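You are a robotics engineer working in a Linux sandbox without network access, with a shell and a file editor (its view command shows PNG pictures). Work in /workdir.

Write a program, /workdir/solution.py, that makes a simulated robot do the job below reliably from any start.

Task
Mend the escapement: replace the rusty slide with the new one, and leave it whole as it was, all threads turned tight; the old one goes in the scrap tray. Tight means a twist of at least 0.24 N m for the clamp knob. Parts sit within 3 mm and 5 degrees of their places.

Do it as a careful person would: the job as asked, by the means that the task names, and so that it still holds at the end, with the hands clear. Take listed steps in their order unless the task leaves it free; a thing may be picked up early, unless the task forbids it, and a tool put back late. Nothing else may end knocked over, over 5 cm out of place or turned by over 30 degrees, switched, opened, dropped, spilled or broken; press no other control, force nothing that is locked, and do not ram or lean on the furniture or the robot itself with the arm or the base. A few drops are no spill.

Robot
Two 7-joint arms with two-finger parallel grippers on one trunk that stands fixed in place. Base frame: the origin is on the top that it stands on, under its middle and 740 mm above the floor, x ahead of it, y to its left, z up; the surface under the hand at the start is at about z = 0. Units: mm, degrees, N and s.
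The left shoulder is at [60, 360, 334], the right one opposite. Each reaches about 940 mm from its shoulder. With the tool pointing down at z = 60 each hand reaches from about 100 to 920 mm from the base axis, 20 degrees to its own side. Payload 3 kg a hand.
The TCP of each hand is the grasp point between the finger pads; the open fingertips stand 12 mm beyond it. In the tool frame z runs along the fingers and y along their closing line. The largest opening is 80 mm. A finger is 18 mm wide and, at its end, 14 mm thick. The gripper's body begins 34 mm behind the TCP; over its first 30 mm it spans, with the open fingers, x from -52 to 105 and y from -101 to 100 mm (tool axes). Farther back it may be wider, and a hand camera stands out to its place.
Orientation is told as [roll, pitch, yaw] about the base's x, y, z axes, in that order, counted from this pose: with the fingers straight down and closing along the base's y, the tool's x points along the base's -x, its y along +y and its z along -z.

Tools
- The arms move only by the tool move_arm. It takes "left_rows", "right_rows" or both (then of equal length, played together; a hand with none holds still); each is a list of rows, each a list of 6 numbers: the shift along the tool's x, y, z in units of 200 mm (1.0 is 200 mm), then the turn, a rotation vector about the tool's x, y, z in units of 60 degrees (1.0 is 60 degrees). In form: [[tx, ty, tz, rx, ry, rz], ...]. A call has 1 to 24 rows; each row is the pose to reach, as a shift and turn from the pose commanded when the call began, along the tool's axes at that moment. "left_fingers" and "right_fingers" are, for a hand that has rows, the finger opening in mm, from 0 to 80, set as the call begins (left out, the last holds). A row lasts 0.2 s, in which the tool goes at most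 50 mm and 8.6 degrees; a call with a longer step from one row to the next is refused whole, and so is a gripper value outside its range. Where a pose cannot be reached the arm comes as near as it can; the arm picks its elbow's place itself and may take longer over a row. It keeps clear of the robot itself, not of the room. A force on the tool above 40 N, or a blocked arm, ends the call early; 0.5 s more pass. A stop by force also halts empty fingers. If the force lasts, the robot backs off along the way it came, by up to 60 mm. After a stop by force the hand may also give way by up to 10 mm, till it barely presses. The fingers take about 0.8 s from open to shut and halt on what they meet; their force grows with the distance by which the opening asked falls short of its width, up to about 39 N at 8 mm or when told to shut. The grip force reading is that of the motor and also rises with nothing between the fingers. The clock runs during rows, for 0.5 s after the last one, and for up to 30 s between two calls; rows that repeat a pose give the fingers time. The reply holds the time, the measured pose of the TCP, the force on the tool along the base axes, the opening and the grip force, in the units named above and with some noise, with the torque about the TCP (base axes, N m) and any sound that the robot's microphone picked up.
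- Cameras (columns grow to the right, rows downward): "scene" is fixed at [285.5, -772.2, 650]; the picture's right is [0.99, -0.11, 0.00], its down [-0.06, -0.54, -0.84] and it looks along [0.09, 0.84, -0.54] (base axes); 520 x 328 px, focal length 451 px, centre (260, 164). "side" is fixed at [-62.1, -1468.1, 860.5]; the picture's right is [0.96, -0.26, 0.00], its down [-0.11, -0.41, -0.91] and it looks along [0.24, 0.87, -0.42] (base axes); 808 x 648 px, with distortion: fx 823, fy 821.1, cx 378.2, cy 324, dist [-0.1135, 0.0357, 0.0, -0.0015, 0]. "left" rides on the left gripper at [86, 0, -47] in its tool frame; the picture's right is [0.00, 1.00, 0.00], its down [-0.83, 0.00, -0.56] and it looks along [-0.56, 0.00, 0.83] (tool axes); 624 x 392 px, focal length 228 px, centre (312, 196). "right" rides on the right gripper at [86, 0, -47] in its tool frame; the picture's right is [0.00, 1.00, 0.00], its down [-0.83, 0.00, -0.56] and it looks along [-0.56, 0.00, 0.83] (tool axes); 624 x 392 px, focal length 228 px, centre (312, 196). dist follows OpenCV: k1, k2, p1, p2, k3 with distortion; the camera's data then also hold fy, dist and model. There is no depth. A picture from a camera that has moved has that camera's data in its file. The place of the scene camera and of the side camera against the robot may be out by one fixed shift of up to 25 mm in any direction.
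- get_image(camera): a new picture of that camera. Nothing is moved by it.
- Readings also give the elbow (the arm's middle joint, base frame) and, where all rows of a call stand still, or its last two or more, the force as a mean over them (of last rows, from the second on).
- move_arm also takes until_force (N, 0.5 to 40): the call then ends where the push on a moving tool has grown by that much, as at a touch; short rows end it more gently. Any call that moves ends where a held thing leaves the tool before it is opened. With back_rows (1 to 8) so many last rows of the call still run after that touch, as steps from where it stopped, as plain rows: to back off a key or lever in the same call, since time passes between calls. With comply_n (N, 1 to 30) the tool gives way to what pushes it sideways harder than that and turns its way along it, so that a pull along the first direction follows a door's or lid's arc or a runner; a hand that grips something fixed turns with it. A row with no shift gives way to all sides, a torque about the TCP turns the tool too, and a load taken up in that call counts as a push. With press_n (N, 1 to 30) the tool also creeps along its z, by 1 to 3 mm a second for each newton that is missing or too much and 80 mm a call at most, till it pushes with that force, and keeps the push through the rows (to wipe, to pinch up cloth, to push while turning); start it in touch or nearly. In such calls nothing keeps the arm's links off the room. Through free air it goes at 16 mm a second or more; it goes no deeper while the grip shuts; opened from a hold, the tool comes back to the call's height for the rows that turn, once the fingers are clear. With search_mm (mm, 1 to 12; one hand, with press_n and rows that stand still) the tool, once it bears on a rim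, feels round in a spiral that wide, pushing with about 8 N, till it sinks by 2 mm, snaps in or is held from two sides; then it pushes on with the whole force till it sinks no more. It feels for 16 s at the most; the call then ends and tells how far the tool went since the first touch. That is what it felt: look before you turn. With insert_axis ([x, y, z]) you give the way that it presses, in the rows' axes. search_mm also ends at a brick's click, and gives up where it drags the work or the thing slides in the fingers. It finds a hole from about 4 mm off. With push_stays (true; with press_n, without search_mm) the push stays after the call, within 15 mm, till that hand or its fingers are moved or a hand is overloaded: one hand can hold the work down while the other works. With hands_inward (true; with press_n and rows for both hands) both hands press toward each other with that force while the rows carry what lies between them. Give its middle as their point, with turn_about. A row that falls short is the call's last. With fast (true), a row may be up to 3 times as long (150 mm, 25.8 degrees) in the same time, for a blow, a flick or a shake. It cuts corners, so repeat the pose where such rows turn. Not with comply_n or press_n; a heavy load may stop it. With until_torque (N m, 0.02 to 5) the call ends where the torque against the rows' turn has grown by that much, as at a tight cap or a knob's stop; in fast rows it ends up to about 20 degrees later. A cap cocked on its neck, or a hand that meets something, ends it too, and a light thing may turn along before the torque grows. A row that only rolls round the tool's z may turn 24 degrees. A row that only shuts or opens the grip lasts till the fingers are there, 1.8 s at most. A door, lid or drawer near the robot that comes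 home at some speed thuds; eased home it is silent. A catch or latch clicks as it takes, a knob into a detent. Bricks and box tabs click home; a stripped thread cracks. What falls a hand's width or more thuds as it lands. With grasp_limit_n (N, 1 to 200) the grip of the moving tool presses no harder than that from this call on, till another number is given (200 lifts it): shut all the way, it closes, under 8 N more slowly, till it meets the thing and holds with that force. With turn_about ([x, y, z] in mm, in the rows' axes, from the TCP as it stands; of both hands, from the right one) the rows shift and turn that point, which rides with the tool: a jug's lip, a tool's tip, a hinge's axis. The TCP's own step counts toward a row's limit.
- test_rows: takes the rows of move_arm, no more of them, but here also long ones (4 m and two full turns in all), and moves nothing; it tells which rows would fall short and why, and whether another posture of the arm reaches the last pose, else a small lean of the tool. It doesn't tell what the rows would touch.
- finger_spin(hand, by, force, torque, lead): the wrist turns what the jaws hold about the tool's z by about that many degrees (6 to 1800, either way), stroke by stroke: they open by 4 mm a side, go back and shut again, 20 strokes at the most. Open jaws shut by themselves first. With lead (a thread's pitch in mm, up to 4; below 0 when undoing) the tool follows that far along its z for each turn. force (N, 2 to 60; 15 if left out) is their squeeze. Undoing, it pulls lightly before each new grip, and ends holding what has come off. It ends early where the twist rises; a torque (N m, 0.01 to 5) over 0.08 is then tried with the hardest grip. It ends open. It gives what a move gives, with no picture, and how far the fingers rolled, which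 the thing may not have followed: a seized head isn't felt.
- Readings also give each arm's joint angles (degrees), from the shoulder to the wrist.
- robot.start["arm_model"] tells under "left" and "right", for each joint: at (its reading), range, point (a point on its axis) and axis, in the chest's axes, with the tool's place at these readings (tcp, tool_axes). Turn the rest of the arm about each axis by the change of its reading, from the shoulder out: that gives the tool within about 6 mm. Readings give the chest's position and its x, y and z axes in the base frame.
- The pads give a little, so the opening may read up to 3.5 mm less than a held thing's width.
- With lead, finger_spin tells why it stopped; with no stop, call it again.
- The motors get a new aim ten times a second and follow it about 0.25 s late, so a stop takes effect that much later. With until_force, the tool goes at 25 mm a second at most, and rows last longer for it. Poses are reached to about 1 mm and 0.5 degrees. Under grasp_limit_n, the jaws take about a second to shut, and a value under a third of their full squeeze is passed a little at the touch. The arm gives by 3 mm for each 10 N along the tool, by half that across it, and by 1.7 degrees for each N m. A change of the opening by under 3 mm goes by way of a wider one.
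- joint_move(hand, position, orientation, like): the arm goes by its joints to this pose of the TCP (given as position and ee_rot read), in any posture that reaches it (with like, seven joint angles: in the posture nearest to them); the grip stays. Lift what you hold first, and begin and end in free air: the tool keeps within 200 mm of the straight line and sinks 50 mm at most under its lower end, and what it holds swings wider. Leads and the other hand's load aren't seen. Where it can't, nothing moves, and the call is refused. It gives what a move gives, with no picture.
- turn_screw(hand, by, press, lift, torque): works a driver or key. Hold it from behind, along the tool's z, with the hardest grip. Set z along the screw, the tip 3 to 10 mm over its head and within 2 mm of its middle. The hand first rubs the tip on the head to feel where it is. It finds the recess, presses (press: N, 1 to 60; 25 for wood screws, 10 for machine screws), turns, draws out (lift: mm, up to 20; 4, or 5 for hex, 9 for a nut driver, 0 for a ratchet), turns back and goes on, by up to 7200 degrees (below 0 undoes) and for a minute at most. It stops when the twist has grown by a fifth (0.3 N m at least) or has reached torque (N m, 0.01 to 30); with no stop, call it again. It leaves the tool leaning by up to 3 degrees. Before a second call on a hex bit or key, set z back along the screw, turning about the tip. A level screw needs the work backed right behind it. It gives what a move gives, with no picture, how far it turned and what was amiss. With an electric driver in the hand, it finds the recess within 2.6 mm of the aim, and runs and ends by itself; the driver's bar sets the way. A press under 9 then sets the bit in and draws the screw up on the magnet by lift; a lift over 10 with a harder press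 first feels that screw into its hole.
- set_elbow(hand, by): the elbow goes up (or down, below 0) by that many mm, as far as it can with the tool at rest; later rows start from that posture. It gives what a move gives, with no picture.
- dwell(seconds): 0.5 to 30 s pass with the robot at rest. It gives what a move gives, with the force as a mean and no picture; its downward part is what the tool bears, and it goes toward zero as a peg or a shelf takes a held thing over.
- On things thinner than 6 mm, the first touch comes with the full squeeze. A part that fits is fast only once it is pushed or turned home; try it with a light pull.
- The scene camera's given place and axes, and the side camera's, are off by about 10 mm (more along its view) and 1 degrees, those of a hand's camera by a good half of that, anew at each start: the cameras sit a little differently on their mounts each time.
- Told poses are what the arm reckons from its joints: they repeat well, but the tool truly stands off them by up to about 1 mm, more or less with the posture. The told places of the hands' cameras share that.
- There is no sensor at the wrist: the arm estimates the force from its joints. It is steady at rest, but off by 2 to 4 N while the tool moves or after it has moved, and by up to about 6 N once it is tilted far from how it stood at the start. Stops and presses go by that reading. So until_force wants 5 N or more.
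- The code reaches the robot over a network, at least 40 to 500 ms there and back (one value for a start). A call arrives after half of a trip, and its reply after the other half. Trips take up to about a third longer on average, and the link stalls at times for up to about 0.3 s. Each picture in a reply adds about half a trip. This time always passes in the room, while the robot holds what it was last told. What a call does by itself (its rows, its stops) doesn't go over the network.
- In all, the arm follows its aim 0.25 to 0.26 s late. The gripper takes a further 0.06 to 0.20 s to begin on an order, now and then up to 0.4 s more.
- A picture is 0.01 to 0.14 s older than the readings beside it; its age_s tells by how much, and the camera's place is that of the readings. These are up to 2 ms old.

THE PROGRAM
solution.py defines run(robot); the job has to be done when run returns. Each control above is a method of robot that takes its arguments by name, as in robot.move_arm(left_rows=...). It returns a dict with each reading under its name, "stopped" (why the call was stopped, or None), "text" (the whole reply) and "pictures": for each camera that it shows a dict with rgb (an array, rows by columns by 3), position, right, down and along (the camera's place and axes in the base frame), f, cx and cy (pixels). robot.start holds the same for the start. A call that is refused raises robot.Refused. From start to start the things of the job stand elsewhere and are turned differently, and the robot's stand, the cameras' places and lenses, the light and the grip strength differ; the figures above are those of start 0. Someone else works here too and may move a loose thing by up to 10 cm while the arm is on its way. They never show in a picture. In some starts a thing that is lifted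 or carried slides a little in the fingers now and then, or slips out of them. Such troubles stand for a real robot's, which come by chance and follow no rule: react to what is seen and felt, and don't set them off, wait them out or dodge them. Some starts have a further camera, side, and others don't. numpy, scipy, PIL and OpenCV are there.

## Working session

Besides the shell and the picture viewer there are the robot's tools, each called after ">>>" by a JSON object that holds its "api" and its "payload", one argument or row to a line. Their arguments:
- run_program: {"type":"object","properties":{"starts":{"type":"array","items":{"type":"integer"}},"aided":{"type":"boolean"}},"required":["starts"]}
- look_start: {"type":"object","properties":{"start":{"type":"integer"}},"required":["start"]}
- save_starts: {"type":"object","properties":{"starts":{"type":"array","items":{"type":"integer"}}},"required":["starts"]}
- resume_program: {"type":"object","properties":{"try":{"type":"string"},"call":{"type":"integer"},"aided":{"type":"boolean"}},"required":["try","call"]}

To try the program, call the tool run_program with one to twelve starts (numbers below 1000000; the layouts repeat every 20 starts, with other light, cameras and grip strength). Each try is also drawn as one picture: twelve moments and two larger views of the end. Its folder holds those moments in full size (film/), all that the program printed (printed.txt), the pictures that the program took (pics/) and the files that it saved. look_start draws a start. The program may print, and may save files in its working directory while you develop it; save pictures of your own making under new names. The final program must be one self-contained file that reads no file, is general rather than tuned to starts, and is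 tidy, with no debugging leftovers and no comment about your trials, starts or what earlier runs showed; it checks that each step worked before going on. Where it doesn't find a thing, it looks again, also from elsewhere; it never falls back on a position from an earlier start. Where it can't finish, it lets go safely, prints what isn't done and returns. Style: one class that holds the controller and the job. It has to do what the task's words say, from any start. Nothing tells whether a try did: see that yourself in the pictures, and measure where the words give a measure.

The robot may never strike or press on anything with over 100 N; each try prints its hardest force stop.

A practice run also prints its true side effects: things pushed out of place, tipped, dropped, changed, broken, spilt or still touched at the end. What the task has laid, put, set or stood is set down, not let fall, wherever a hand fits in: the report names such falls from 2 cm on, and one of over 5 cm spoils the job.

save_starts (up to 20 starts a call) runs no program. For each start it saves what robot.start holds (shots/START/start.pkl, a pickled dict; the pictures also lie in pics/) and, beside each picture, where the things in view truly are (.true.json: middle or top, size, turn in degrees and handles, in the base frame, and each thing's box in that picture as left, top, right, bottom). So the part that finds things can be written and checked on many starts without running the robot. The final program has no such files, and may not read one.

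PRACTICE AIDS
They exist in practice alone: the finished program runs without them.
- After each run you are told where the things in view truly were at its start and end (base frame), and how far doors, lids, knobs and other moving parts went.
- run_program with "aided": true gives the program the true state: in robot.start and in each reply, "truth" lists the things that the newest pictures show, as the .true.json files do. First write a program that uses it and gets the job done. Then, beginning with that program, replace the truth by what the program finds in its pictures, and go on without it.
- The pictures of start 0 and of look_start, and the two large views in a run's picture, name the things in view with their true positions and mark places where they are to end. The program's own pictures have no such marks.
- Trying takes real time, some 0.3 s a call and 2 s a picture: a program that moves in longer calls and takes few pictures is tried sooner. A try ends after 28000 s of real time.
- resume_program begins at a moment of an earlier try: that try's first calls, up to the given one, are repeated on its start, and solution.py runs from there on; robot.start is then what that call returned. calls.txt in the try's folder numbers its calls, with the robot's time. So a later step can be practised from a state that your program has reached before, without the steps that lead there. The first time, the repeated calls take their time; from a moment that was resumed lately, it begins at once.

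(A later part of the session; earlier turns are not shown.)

```bash
cd /workdir; ls dev; wc -l dev/job.py
```

```text
L
R.py
S
V.py
base.py
c1.py
col.py
dr.py
e1.py
e10.py
e2.py
e3.py
e4.py
e5.py
e6.py
e7.py
e8.py
e9.py
ed.py
go.py
job.py
job_v1.py
job_v2.py
job_v4.py
job_v5.py
kin.py
mk
mont.py
off.py
reach.py
t1.py
t10.py
t11.py
t12.py
t13.py
t2.py
t3.py
t4.py
t5.py
t6.py
t7.py
t8.py
t9.py
tail.txt
tw.py
unused.py
vis.py
wrap.py
x1.py
1297 dev/job.py
```

```bash
cd /workdir; sed -n 1,450p dev/job.py
```

```text
"""Mend the escapement: exchange its rusty slide for the new one.

Lengths are in mm, angles in degrees, and poses are 4 x 4 matrices in the base frame.
A part's frame lies in the middle of its underside, with x along its length. The seat
frame lies on the table under the escapement's stud, with x away from the cylinder.
"""

from collections import namedtuple
from itertools import product
from types import SimpleNamespace

import cv2
import numpy as np
from numpy.linalg import inv, norm
from scipy import ndimage
from scipy.optimize import least_squares
from scipy.spatial.transform import Rotation


def frame(x=0.0, y=0.0, z=0.0, yaw=0.0):
    """A level pose."""
    c, s = np.cos(np.radians(yaw)), np.sin(np.radians(yaw))
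    return np.array([[c, -s, 0, x], [s, c, 0, y], [0, 0, 1, z], [0, 0, 0, 1.0]])


def motion(step):
    """The pose given by a shift and a rotation vector."""
    pose = np.eye(4)
    pose[:3, :3] = cv2.Rodrigues(np.radians(np.array(step[3:], float)))[0]
    pose[:3, 3] = step[:3]
    return pose


def step_between(start, end):
    """The shift and rotation vector from one pose to another, in the axes of the first."""
    change = inv(start) @ end
    return np.r_[change[:3, 3], Rotation.from_matrix(change[:3, :3]).as_rotvec(degrees=True)]


def raised(pose, height):
    return frame(z=height) @ pose


def placed(pose, points):
    return np.asarray(points, float) @ pose[:3, :3].T + pose[:3, 3]


def heading(pose):
    return np.degrees(np.arctan2(-pose[0, 1], pose[1, 1]))


def wrapped(angle):
    return (angle + 180) % 360 - 180


def tilt(pose):
    return np.degrees(np.arccos(np.clip(pose[2, 2], -1, 1)))


def levelled(pose, z=0.0):
    return frame(*pose[:2, 3], z, np.degrees(np.arctan2(pose[1, 0], pose[0, 0])))


def stands(pose):
    """Whether a part is upright on the table."""
    return tilt(pose) < 12 and abs(pose[2, 3]) < 5


def prism(outline, *levels):
    """The corners of a convex solid: an outline repeated at each (height, scale)."""
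    return np.array([(x * scale, y * scale, z) for z, scale in levels for x, y in outline])


def rectangle(length, width):
    return [(x * length / 2, y * width / 2) for x in (-1, 1) for y in (-1, 1)]


def ring(angles, radii):
    return np.c_[np.cos(np.radians(angles)) * radii, np.sin(np.radians(angles)) * radii]


def roof(x0, x1, y0, y1, z):
    """Points that cover the top of a block."""
    return np.array([(x, y, z) for x in np.linspace(x0, x1, int((x1 - x0) / 8) + 2)
                     for y in np.linspace(y0, y1, int((y1 - y0) / 8) + 2)])


def turned(part, turn):
    """The change of a part's pose by a rotation vector about its middle."""
    return frame(z=part.middle) @ motion((0, 0, 0, *turn)) @ frame(z=-part.middle)


def settled(part, pose):
    """The pose turned so that the part lies on the side that it would fall to."""
    up = pose[2, :3]
    side = np.arange(3) == np.argmax(abs(up) / np.square(part.size))
    if part.size[0] == part.size[1] and not side[2]:
        side[:2] = True
    axis = np.cross(up * side, up) / norm(up * side)
    return pose @ turned(part, np.degrees(axis) / np.sinc(np.arcsin(norm(axis)) / np.pi))


# size: length, width and height. middle: the height of the middle of the piece that is gripped.
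# grip: the height of the TCP over the underside. seat: the height of the underside in the escapement.
Part = namedtuple('Part', 'name colour size middle grip seat', defaults=(0, 0))
KNOB = Part('clamp knob', 'red', (36, 36, 30), middle=23, grip=19, seat=72.5)
COVER = Part('cover plate', 'blue', (116, 42, 10), middle=5, grip=13.5, seat=63)
OLD_SLIDE = Part('rusty slide', 'rust', (76, 24, 20), middle=10, grip=17, seat=42)
NEW_SLIDE = Part('new slide', 'brass', (76, 24, 20), middle=10, grip=17, seat=42)
TRAY = Part('scrap tray', 'yellow', (150, 110, 30), middle=15)

# For each colour of a part, the convex pieces that have it.
LOBES = np.r_[-30:31:10, 150:211:10]
SOLIDS = {
    KNOB: {'red': [prism(ring(LOBES + turn, 17.5 + 1.5 * np.cos(np.radians(6 * LOBES))),
                         (17.5, 1), (26.6, 1), (30, 0.82)) for turn in (30, 90, 150)],
           'brass': [prism(ring(np.r_[0:360:20], 9), (0, 1), (17.5, 1))]},
    TRAY: {'yellow': [prism(rectangle(150, 100) + rectangle(140, 110), (0, 0.95), (30, 1))]},
    **{part: {part.colour: [prism(rectangle(*part.size[:2]), (0, 1), (part.size[2], 1))]}
       for part in (COVER, OLD_SLIDE, NEW_SLIDE)}}
CORNERS = {part: np.vstack(sum(solids.values(), [])) for part, solids in SOLIDS.items()}

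TRAY_FLOOR = 4.0
TRAY_RIM = np.vstack([roof(-75, 75, y, y + 5, 30) for y in (-55, 50)]
                     + [roof(x, x + 5, -55, 55, 30) for x in (-75, 70)])
CYLINDER_CAPS = np.array([[-74.6, 0.0, 63.0], [-112.6, 0.0, 63.0]])
STUD_TOP = 86.0
OVER_RAILS = 63.7       # the lowest TCP at which the fingertips clear the slide's guide rails
THREAD_START = 80.0
THREAD_PITCH = 1.25
TIGHT = 0.5             # N m; well above the 0.24 that is asked for
ESCAPEMENT = np.vstack([
    roof(-152, 85, -60, 60, 8), *(roof(x - 7, x + 7, y - 7, y + 7, 14) for x in (-138, 71) for y in (-47, 47)),
    roof(-60, 60, -28, 28, 42), roof(-41, 41, -19, 19, 50), roof(-4, 4, -4, 4, STUD_TOP),
    *(roof(x - 8, x + 8, -20, 20, 63) for x in (-50, 50)), *(roof(x - 3, x + 3, -3, 3, 76) for x in (-49, 49)),
    roof(-135, -58, -16, 16, 65), roof(17, 35, 27, 56, 45), roof(32, 48, -57, -28, 30)])
LEAFLET_SIZE = (200.0, 440.0, 270.0)

HANDS = ('left', 'right')
DOWN = np.diag([-1.0, 1.0, -1.0, 1.0])
GAZE = motion([0, 0, 0, 0, 20, 0]) @ DOWN   # leans the hand so that its camera looks down more steeply
REST = {'left': 8.0, 'right': -22.0}        # an idle arm's bearing, at which its shoulder is least in the way
LOOKOUTS = [('right', 320, -70), ('right', 260, -70), ('right', 420, -70), ('right', 500, -330),
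            ('left', 340, 100), ('left', 420, -120), ('right', 440, -600), ('left', 330, 560)]
FITTING_TURN = {'left': 0, 'right': 180}    # the hand's yaw on a part that it fits
HAND_BODY = [(-52, 40, 101, -34), (0, 105, 45, -32)]    # in tool axes: from x, to x, half width, z of the underside
HAND_CORNERS = np.array([(x, y, z) for *ends, half, z in HAND_BODY for x in ends for y in (-half, half)])
HAND_HULL = np.vstack([HAND_CORNERS, HAND_CORNERS - (0, 0, 80), prism(ring(np.r_[0:360:45], 55), (-290, 1))])
WRIST = (0.0, 0.0, -207.0)  # in tool axes
WRIST_OFFSET = 88.0         # from there across to the end of the forearm
ARM_LENGTH = 700.0          # from the shoulder to the end of the forearm, with the elbow still bent
LEAN = (-28.0, 55.0)        # how far the hand can lean about its closing line with the fingers near the table
ASKEW = [(0, 0), (10, 0), (-10, 0), (0, 20), (0, -20)]  # rolls and turns off a square grip
STROKE = (-120.0, 60.0)     # the hand's yaw on the escapement at both ends of a stroke on the knob
MARGIN = 10.0
CARRY_HEIGHT = 60.0
LOOK_HEIGHT = 85.0
MOST_STEPS = 70
MOST_SETBACKS = 20

# How far a fit may move a pose along and about three axes; 0 holds it.
LYING = (50, 50, 0, 0, 0, 50)
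LEVEL = (50, 50, 20, 0, 0, 50)
FREE = (50, 50, 50, 50, 50, 50)
HELD = (10, 1.5, 10, 1, 10, 1)

# The share of an outline that a picture has to bear out.
WELL_SEEN = 0.6
HALF_SEEN = 0.35


class EscapementRepair:
    """Takes the escapement apart, swaps the slides and puts it together again.

    A step that goes wrong raises RuntimeError. The hands are then got clear, what is missing is
    looked for, and the job goes on from the state that it is in.
    """

    def __init__(self, robot):
        self.robot = robot
        self.state = dict(robot.start)
        self.aim = {hand: self.tcp(hand) for hand in HANDS}
        self.mount = {}
        self.camera_error = {hand: np.eye(4) for hand in HANDS}
        self.model = robot.start['arm_model']
        self.shoulder = {hand: np.array(self.model[hand]['point'][0][:2]) for hand in HANDS}
        self.seat = {}
        self.leaflet = np.empty((0, 3))
        self.wall = np.inf
        self.fitted = {KNOB, COVER, OLD_SLIDE}
        self.places = {}    # the poses of loose things
        self.missing = {}   # the last known poses of things that have to be looked for
        self.held = None
        self.scrapped = False
        self.tight = False
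        self.stalled = None  # a hand that has fallen short of its goal
        self.choice = None  # the hand and goal last chosen
        self.failed = []    # choices after which something went wrong

    # ---------------------------------------------------------------- moving

    def tcp(self, hand):
        pose = frame(*self.state[hand + '_position'])
        pose[:3, :3] = Rotation.from_euler('xyz', self.state[hand + '_ee_rot'], degrees=True).as_matrix()
        return pose @ DOWN

    def rows(self, hand, poses):
        """The rows that lead through these poses, with turns of over 180 degrees kept whole."""
        rows = [np.zeros(6)]
        for pose in poses:
            step = step_between(self.aim[hand], pose)
            if step[3:] @ rows[-1][3:] < 0 and norm(step[3:] - rows[-1][3:]) > 180:
                step[3:] *= 1 - 360 / norm(step[3:])
            rows.append(step)
        return [(step / (200, 200, 200, 60, 60, 60)).tolist() for step in rows[1:]]

    def play(self, hand, poses, fingers=None, **options):
        """Runs the hand through closely spaced poses; tells why it stopped early, if it did."""
        if fingers is not None:
            options[hand + '_fingers'] = float(fingers)
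        for first in range(0, len(poses), 24):
            batch = poses[first:first + 24]
            self.state.update(self.robot.move_arm(**{hand + '_rows': self.rows(hand, batch)}, **options))
            error = step_between(batch[-1], self.tcp(hand))
            if self.state['stopped'] or norm(error[:3]) > 9 or norm(error[3:]) > 5:
                self.aim[hand] = self.tcp(hand)
                self.stalled = None if self.state['stopped'] else hand
                return self.state['stopped'] or 'out of reach'
            self.aim[hand] = batch[-1]
        return None

    def move(self, hand, *goals, stride=45.0, swing=8.0, **options):
        """Goes straight from goal to goal; tells why it stopped early, if it did."""
        poses, here = [], self.aim[hand]
        for goal in goals:
            step = step_between(here, goal)
            count = int(max(norm(step[:3]) / stride, norm(step[3:]) / swing)) + 1
            poses += [here @ motion(step * (i + 1) / count) for i in range(count)]
            here = goal
        return self.play(hand, poses, **options)

    def go(self, hand, *goals, **options):
        """A move through free air, which has to arrive. The next one makes up for a share of its error."""
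        stopped = self.move(hand, *goals, goals[-1], **options)
        if stopped:
            raise RuntimeError(f'the {hand} hand did not arrive ({stopped})')
        self.aim[hand] = goals[-1] @ motion(0.4 * step_between(goals[-1], self.tcp(hand)))

    def feel(self, hand, goal, beyond=0.0, force=8.0, stride=3.5):
        """Creeps down to the goal, slowest at the end, and a little beyond; tells whether something was touched."""
        here = self.aim[hand]
        step = step_between(here, goal)
        length = max(norm(step[:3]), norm(step[3:]), 1)
        slowly = np.linspace(min(3, length), -beyond, int(beyond / 1.5) + 3)
        to_go = np.r_[np.arange(length - stride, 4.5, -stride), slowly]
        return bool(self.play(hand, [here @ motion(step * (1 - rest / length)) for rest in to_go], until_force=force))

    def descend(self, hand, goal):
        """Creeps down to the goal, which has to be reached."""
        if self.feel(hand, goal, force=10) and self.tcp(hand)[2, 3] > goal[2, 3] + 2.5:
            raise RuntimeError(f'the {hand} hand was stopped on its way down')

    def rise(self, hand, height):
        climb = height - self.aim[hand][2, 3]
        if climb > 0:
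            top = self.drawn_in(hand, raised(self.aim[hand], climb))
            self.go(hand, raised(self.aim[hand], min(climb, 45)), top, stride=20.0)

    def set_fingers(self, hand, opening, force=200.0):
        self.play(hand, [self.aim[hand]], fingers=opening, grasp_limit_n=force)

    # ---------------------------------------------------------------- planning

    def polar(self, hand, pose):
        """Distance and bearing from the hand's shoulder."""
        x, y = pose[:2, 3] - self.shoulder[hand]
        return np.hypot(x, y), np.degrees(np.arctan2(y, x))

    def wrist_turn(self, hand, goal):
        """The change of yaw to the goal that suits the last joint, and the room left to that joint."""
        low, high = self.model[hand]['range'][-1]
        sense = np.sign(self.model[hand]['axis'][-1][2])
        sweep = self.polar(hand, goal)[1] - self.polar(hand, self.aim[hand])[1]
        middle = sweep + sense * ((low + high) / 2 - self.state[hand + '_joint angles'][-1])
        off_middle = wrapped(heading(goal) - heading(self.aim[hand]) - middle)
        return middle + off_middle, (high - low) / 2 - abs(off_middle)

    def drawn_in(self, hand, pose):
        """The pose, shifted as far as the arm's length and the wall call for."""
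        arm = placed(pose, WRIST) - self.state['chest position'] - self.model[hand]['point'][1]
        across = arm - (arm @ pose[:3, 2]) * pose[:3, 2]
        excess = max(norm(arm - WRIST_OFFSET * across / norm(across)) - ARM_LENGTH, 0)
        pose = frame(*-excess * arm[:2] / norm(arm[:2])) @ pose
        return frame(min(self.wall - placed(pose, HAND_HULL)[:, 0].max(), 0)) @ pose

    def obstacles(self, without=None, robot=False):
        """Points on top of all that stands on the table."""
        points, poses = [self.leaflet], dict(self.places)
        if self.seat:
            points.append(placed(self.seat['right'], ESCAPEMENT))
            poses.update({part: raised(self.seat['right'], part.seat) for part in self.fitted})
        poses.pop(without, None)
        for part, pose in poses.items():
            x, y, top = np.multiply(part.size, (0.5, 0.5, 1))
            faces = TRAY_RIM if part is TRAY else np.vstack([roof(-x, x, -y, y, z) for z in (0, top)])
            points.append(placed(pose, faces))
        if robot:
            columns = [((0, 0), 48)] + [(shoulder, 70) for shoulder in self.shoulder.values()]
            points += [np.c_[ring(np.r_[0:360:10], radius) + foot, np.full(36, 140)] for foot, radius in columns]
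        return np.vstack(points)

    def clearance(self, hand, pose, obstacles, opening=80.0, loaded=False):
        """The gap between the obstacles and the hand, the wrist and the forearm."""
        near = obstacles[norm(obstacles[:, :2] - pose[:2, 3], axis=1) < 300]
        if not len(near):
            return 100.0
        if tilt(pose) < 165:
            near = np.vstack([near - (0, 0, depth) for depth in (0, 18, 36)])
        boxes = [(-9, 9, opening / 2 + 14, 12), (-13, 13, opening / 2 + 25, -8), (-15, 15, opening / 2 + 45, -20)]
        if loaded:
            load = placed(self.held.pose, CORNERS[self.held.part])
            boxes.append((load[:, 0].min(), load[:, 0].max(), abs(load[:, 1]).max(), load[:, 2].max() + 8))
        x, y, z = placed(inv(pose), near).T
        gaps = [np.maximum([np.maximum(x0 - x, x - x1), abs(y) - half, z - z1], 0)
                for x0, x1, half, z1 in boxes + HAND_BODY]
        wrist = placed(pose, (0, 0, -140))
        inward, aside, up = placed(inv(frame(*wrist, self.polar(hand, pose)[1] + 180)), near).T
        gaps.append(np.maximum([-40 - inward, abs(aside) - 80, 0.6 * np.maximum(inward - 140, 0) - up], 0))
        return norm(gaps, axis=1).min()

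    def free_height(self, hand, pose, obstacles):
        """The least height, from that of the pose up, at which the hand and its load are clear."""
        loaded = bool(self.held) and self.held.hand == hand
        while pose[2, 3] < 330 and self.clearance(hand, pose, obstacles, loaded=loaded) < MARGIN:
            pose = raised(pose, 5)
        return pose[2, 3]

    def route(self, hand, goal):
        """Way points to the goal that keep off the shoulder and over the obstacles; a part is carried low."""
        here = self.aim[hand]
        turn = self.wrist_turn(hand, goal)[0]
        lean = step_between(frame(yaw=turn) @ here, goal) * (0, 0, 0, 1, 1, 1)
        least = min(self.polar(hand, here)[0], self.polar(hand, goal)[0], 380)
        count = min(int(max(norm((goal - here)[:2, 3]) / 40, abs(turn) / 15)) + 1, 20)
        way = []
        for share in np.linspace(0, 1, count + 1):
            reach = (here + share * (goal - here))[:2, 3] - self.shoulder[hand]
            pose = frame(yaw=share * turn) @ here @ motion(share * lean)
            pose[:3, 3] = (*(self.shoulder[hand] + reach * max(least / norm(reach), 1)), 0)
            way.append(pose)
        obstacles = self.obstacles()
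        climb = 2 * np.linspace(0, norm((goal - here)[:2, 3]), len(way))
        heights = np.minimum(here[2, 3] + climb, goal[2, 3] + climb[::-1])
        heights = np.clip(heights, CARRY_HEIGHT, CARRY_HEIGHT if self.held else max(here[2, 3], goal[2, 3], 100))
        way = [self.drawn_in(hand, raised(pose, z)) for pose, z in zip(way, heights)]
        heights = np.array([self.free_height(hand, pose, obstacles) for pose in way])
        heights[[0, -1]] = np.maximum(heights[[0, -1]], (here[2, 3], goal[2, 3]))
        way = [raised(pose, z - pose[2, 3]) for pose, z in zip(way, ndimage.maximum_filter1d(heights, 3))]
        return [way[0], *way, way[-1], goal]

    def comfort(self, hand, goal, obstacles, opening, loaded=False):
        """How well the hand can stand at the goal; below zero it can't."""
        near = min(self.polar(hand, goal @ frame(z=z))[0] for z in (-120, -280))
        ease = min(self.wrist_turn(hand, goal)[1] - 5, near - 295, (820 - self.polar(hand, goal)[0]) / 3, 30)
        if ease < 0 or not np.allclose(self.drawn_in(hand, goal), goal):
            return -1.0
        return min(ease, self.clearance(hand, goal, obstacles, opening, loaded) - 3)

    def best_in_reach(self, options):
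        """Of options with a merit, a hand and a goal, the best one that the hand can come to from above."""
        def demerit(option):
            return 30 * sum(hand == option.hand and (abs(goal - option.goal) < (0.2, 0.2, 0.2, 15)).all()
                            for hand, goal in self.failed) - option.merit

        for option in sorted(options, key=demerit)[:40]:
            hand = option.hand
            self.turn_to(hand, option.goal)
            way = self.route(hand, raised(option.goal, option.above))[1:-2] + [option.goal]
            if 'fall short' not in self.robot.test_rows(**{hand + '_rows': self.rows(hand, way)})['text']:
                self.choice = hand, option.goal
                return option
        return None

    def travel(self, hand, goal, **options):
        self.go(hand, *self.route(hand, goal), stride=35.0 if self.held else 48.0, **options)

    def stance(self, hand, bearing):
        """The TCP of an arm that stands in an easy posture, high up and facing this way."""
        return np.r_[self.shoulder[hand] + ring([bearing], 440)[0], 450]

    def at_rest(self, hand):
        return norm(self.aim[hand][:3, 3] - self.stance(hand, REST[hand])) < 20

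    def swing(self, hand, bearing):
        """Brings a free arm into that posture by its joints."""
        self.rise(hand, 370)
        facing = bearing * np.sign(self.model[hand]['axis'][0][2])
        self.state.update(self.robot.joint_move(
            hand=hand, position=self.stance(hand, bearing).tolist(), orientation=[0.0, 0.0, float(bearing)],
            like=[float(facing), 0.0, 0.0, 120.0, 0.0, 70.0, 0.0]))
        self.aim[hand] = self.tcp(hand)

    def turn_to(self, hand, goal):
        """Puts the other arm to rest. If this one is free and twisted away from the goal, swings it round."""
        other, bearing = HANDS[hand == 'left'], self.polar(hand, goal)[1]
        if not self.at_rest(other):
            self.swing(other, REST[other])
        shoulder, _, twist = self.state[hand + '_joint angles'][:3]
        facing = bearing * np.sign(self.model[hand]['axis'][0][2])
        if not self.held and (abs(twist) > 75 or (self.aim[hand][2, 3] > 370 and abs(facing - shoulder) > 35)):
            self.swing(hand, bearing)

    # ---------------------------------------------------------------- seeing

    @staticmethod
    def told_pose(picture):
        pose = frame(*picture['position'])
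        pose[:3, :3] = Rotation.from_matrix(np.c_[picture['right'], picture['down'], picture['along']]).as_matrix()
        return pose

    def look(self, hand):
        """A new picture from the hand's camera, with a mask and a strength for each colour."""
        picture = self.robot.get_image(camera=hand)['pictures'][hand]
        r, g, b = cv2.split(cv2.GaussianBlur(np.asarray(picture['rgb'], np.float32), (0, 0), 0.7) + 6)
        glare = np.maximum(np.minimum(r, g) - max(200, np.percentile(g, 80) + 25), 0)
        r, b = r / np.median(r / g), b / np.median(b / g)
        u, v = np.log(r / g), np.log(b / g)
        colours = {
            'blue': ((v - u > 0.45) & (v > 0.18), b - r),
            'red': ((u > 0.3) & (v > -0.3 * u - 0.02), r - g),
            'rust': ((u > 0.22) & (u < 0.8) & (v < -0.4 * u) & (u + 0.7 * v > 0), r - 1.3 * g + 0.3 * b),
            'brass': (((v < -0.33) & (u > 0.02) & (u + 0.7 * v < 0)) | (glare > 10),
                      np.maximum((r + g) / 2 - b, 0) + 2 * glare),
            'yellow': ((v < -1.0) & (u < 0.5), g - b)}
        return SimpleNamespace(hand=hand, told=self.told_pose(picture), focal=picture['f'], grey=g,
                               centre=np.array([picture['cx'], picture['cy']]) - 0.5, colours=colours, blobs={})

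    def camera(self, view):
        return view.told @ self.camera_error[view.hand]

    def project(self, view, points):
        camera = self.camera(view)
        local = (points - camera[:3, 3]) @ camera[:3, :3]
        return local[:, :2] / np.maximum(local[:, 2:], 5) * view.focal + view.centre

    def back_project(self, view, pixels, height):
        camera = self.camera(view)
        rays = np.c_[(pixels - view.centre) / view.focal, np.ones(len(pixels))] @ camera[:3, :3].T
        return camera[:3, 3] + rays * ((height - camera[2, 3]) / np.minimum(rays[:, 2], -0.05))[:, None]
```

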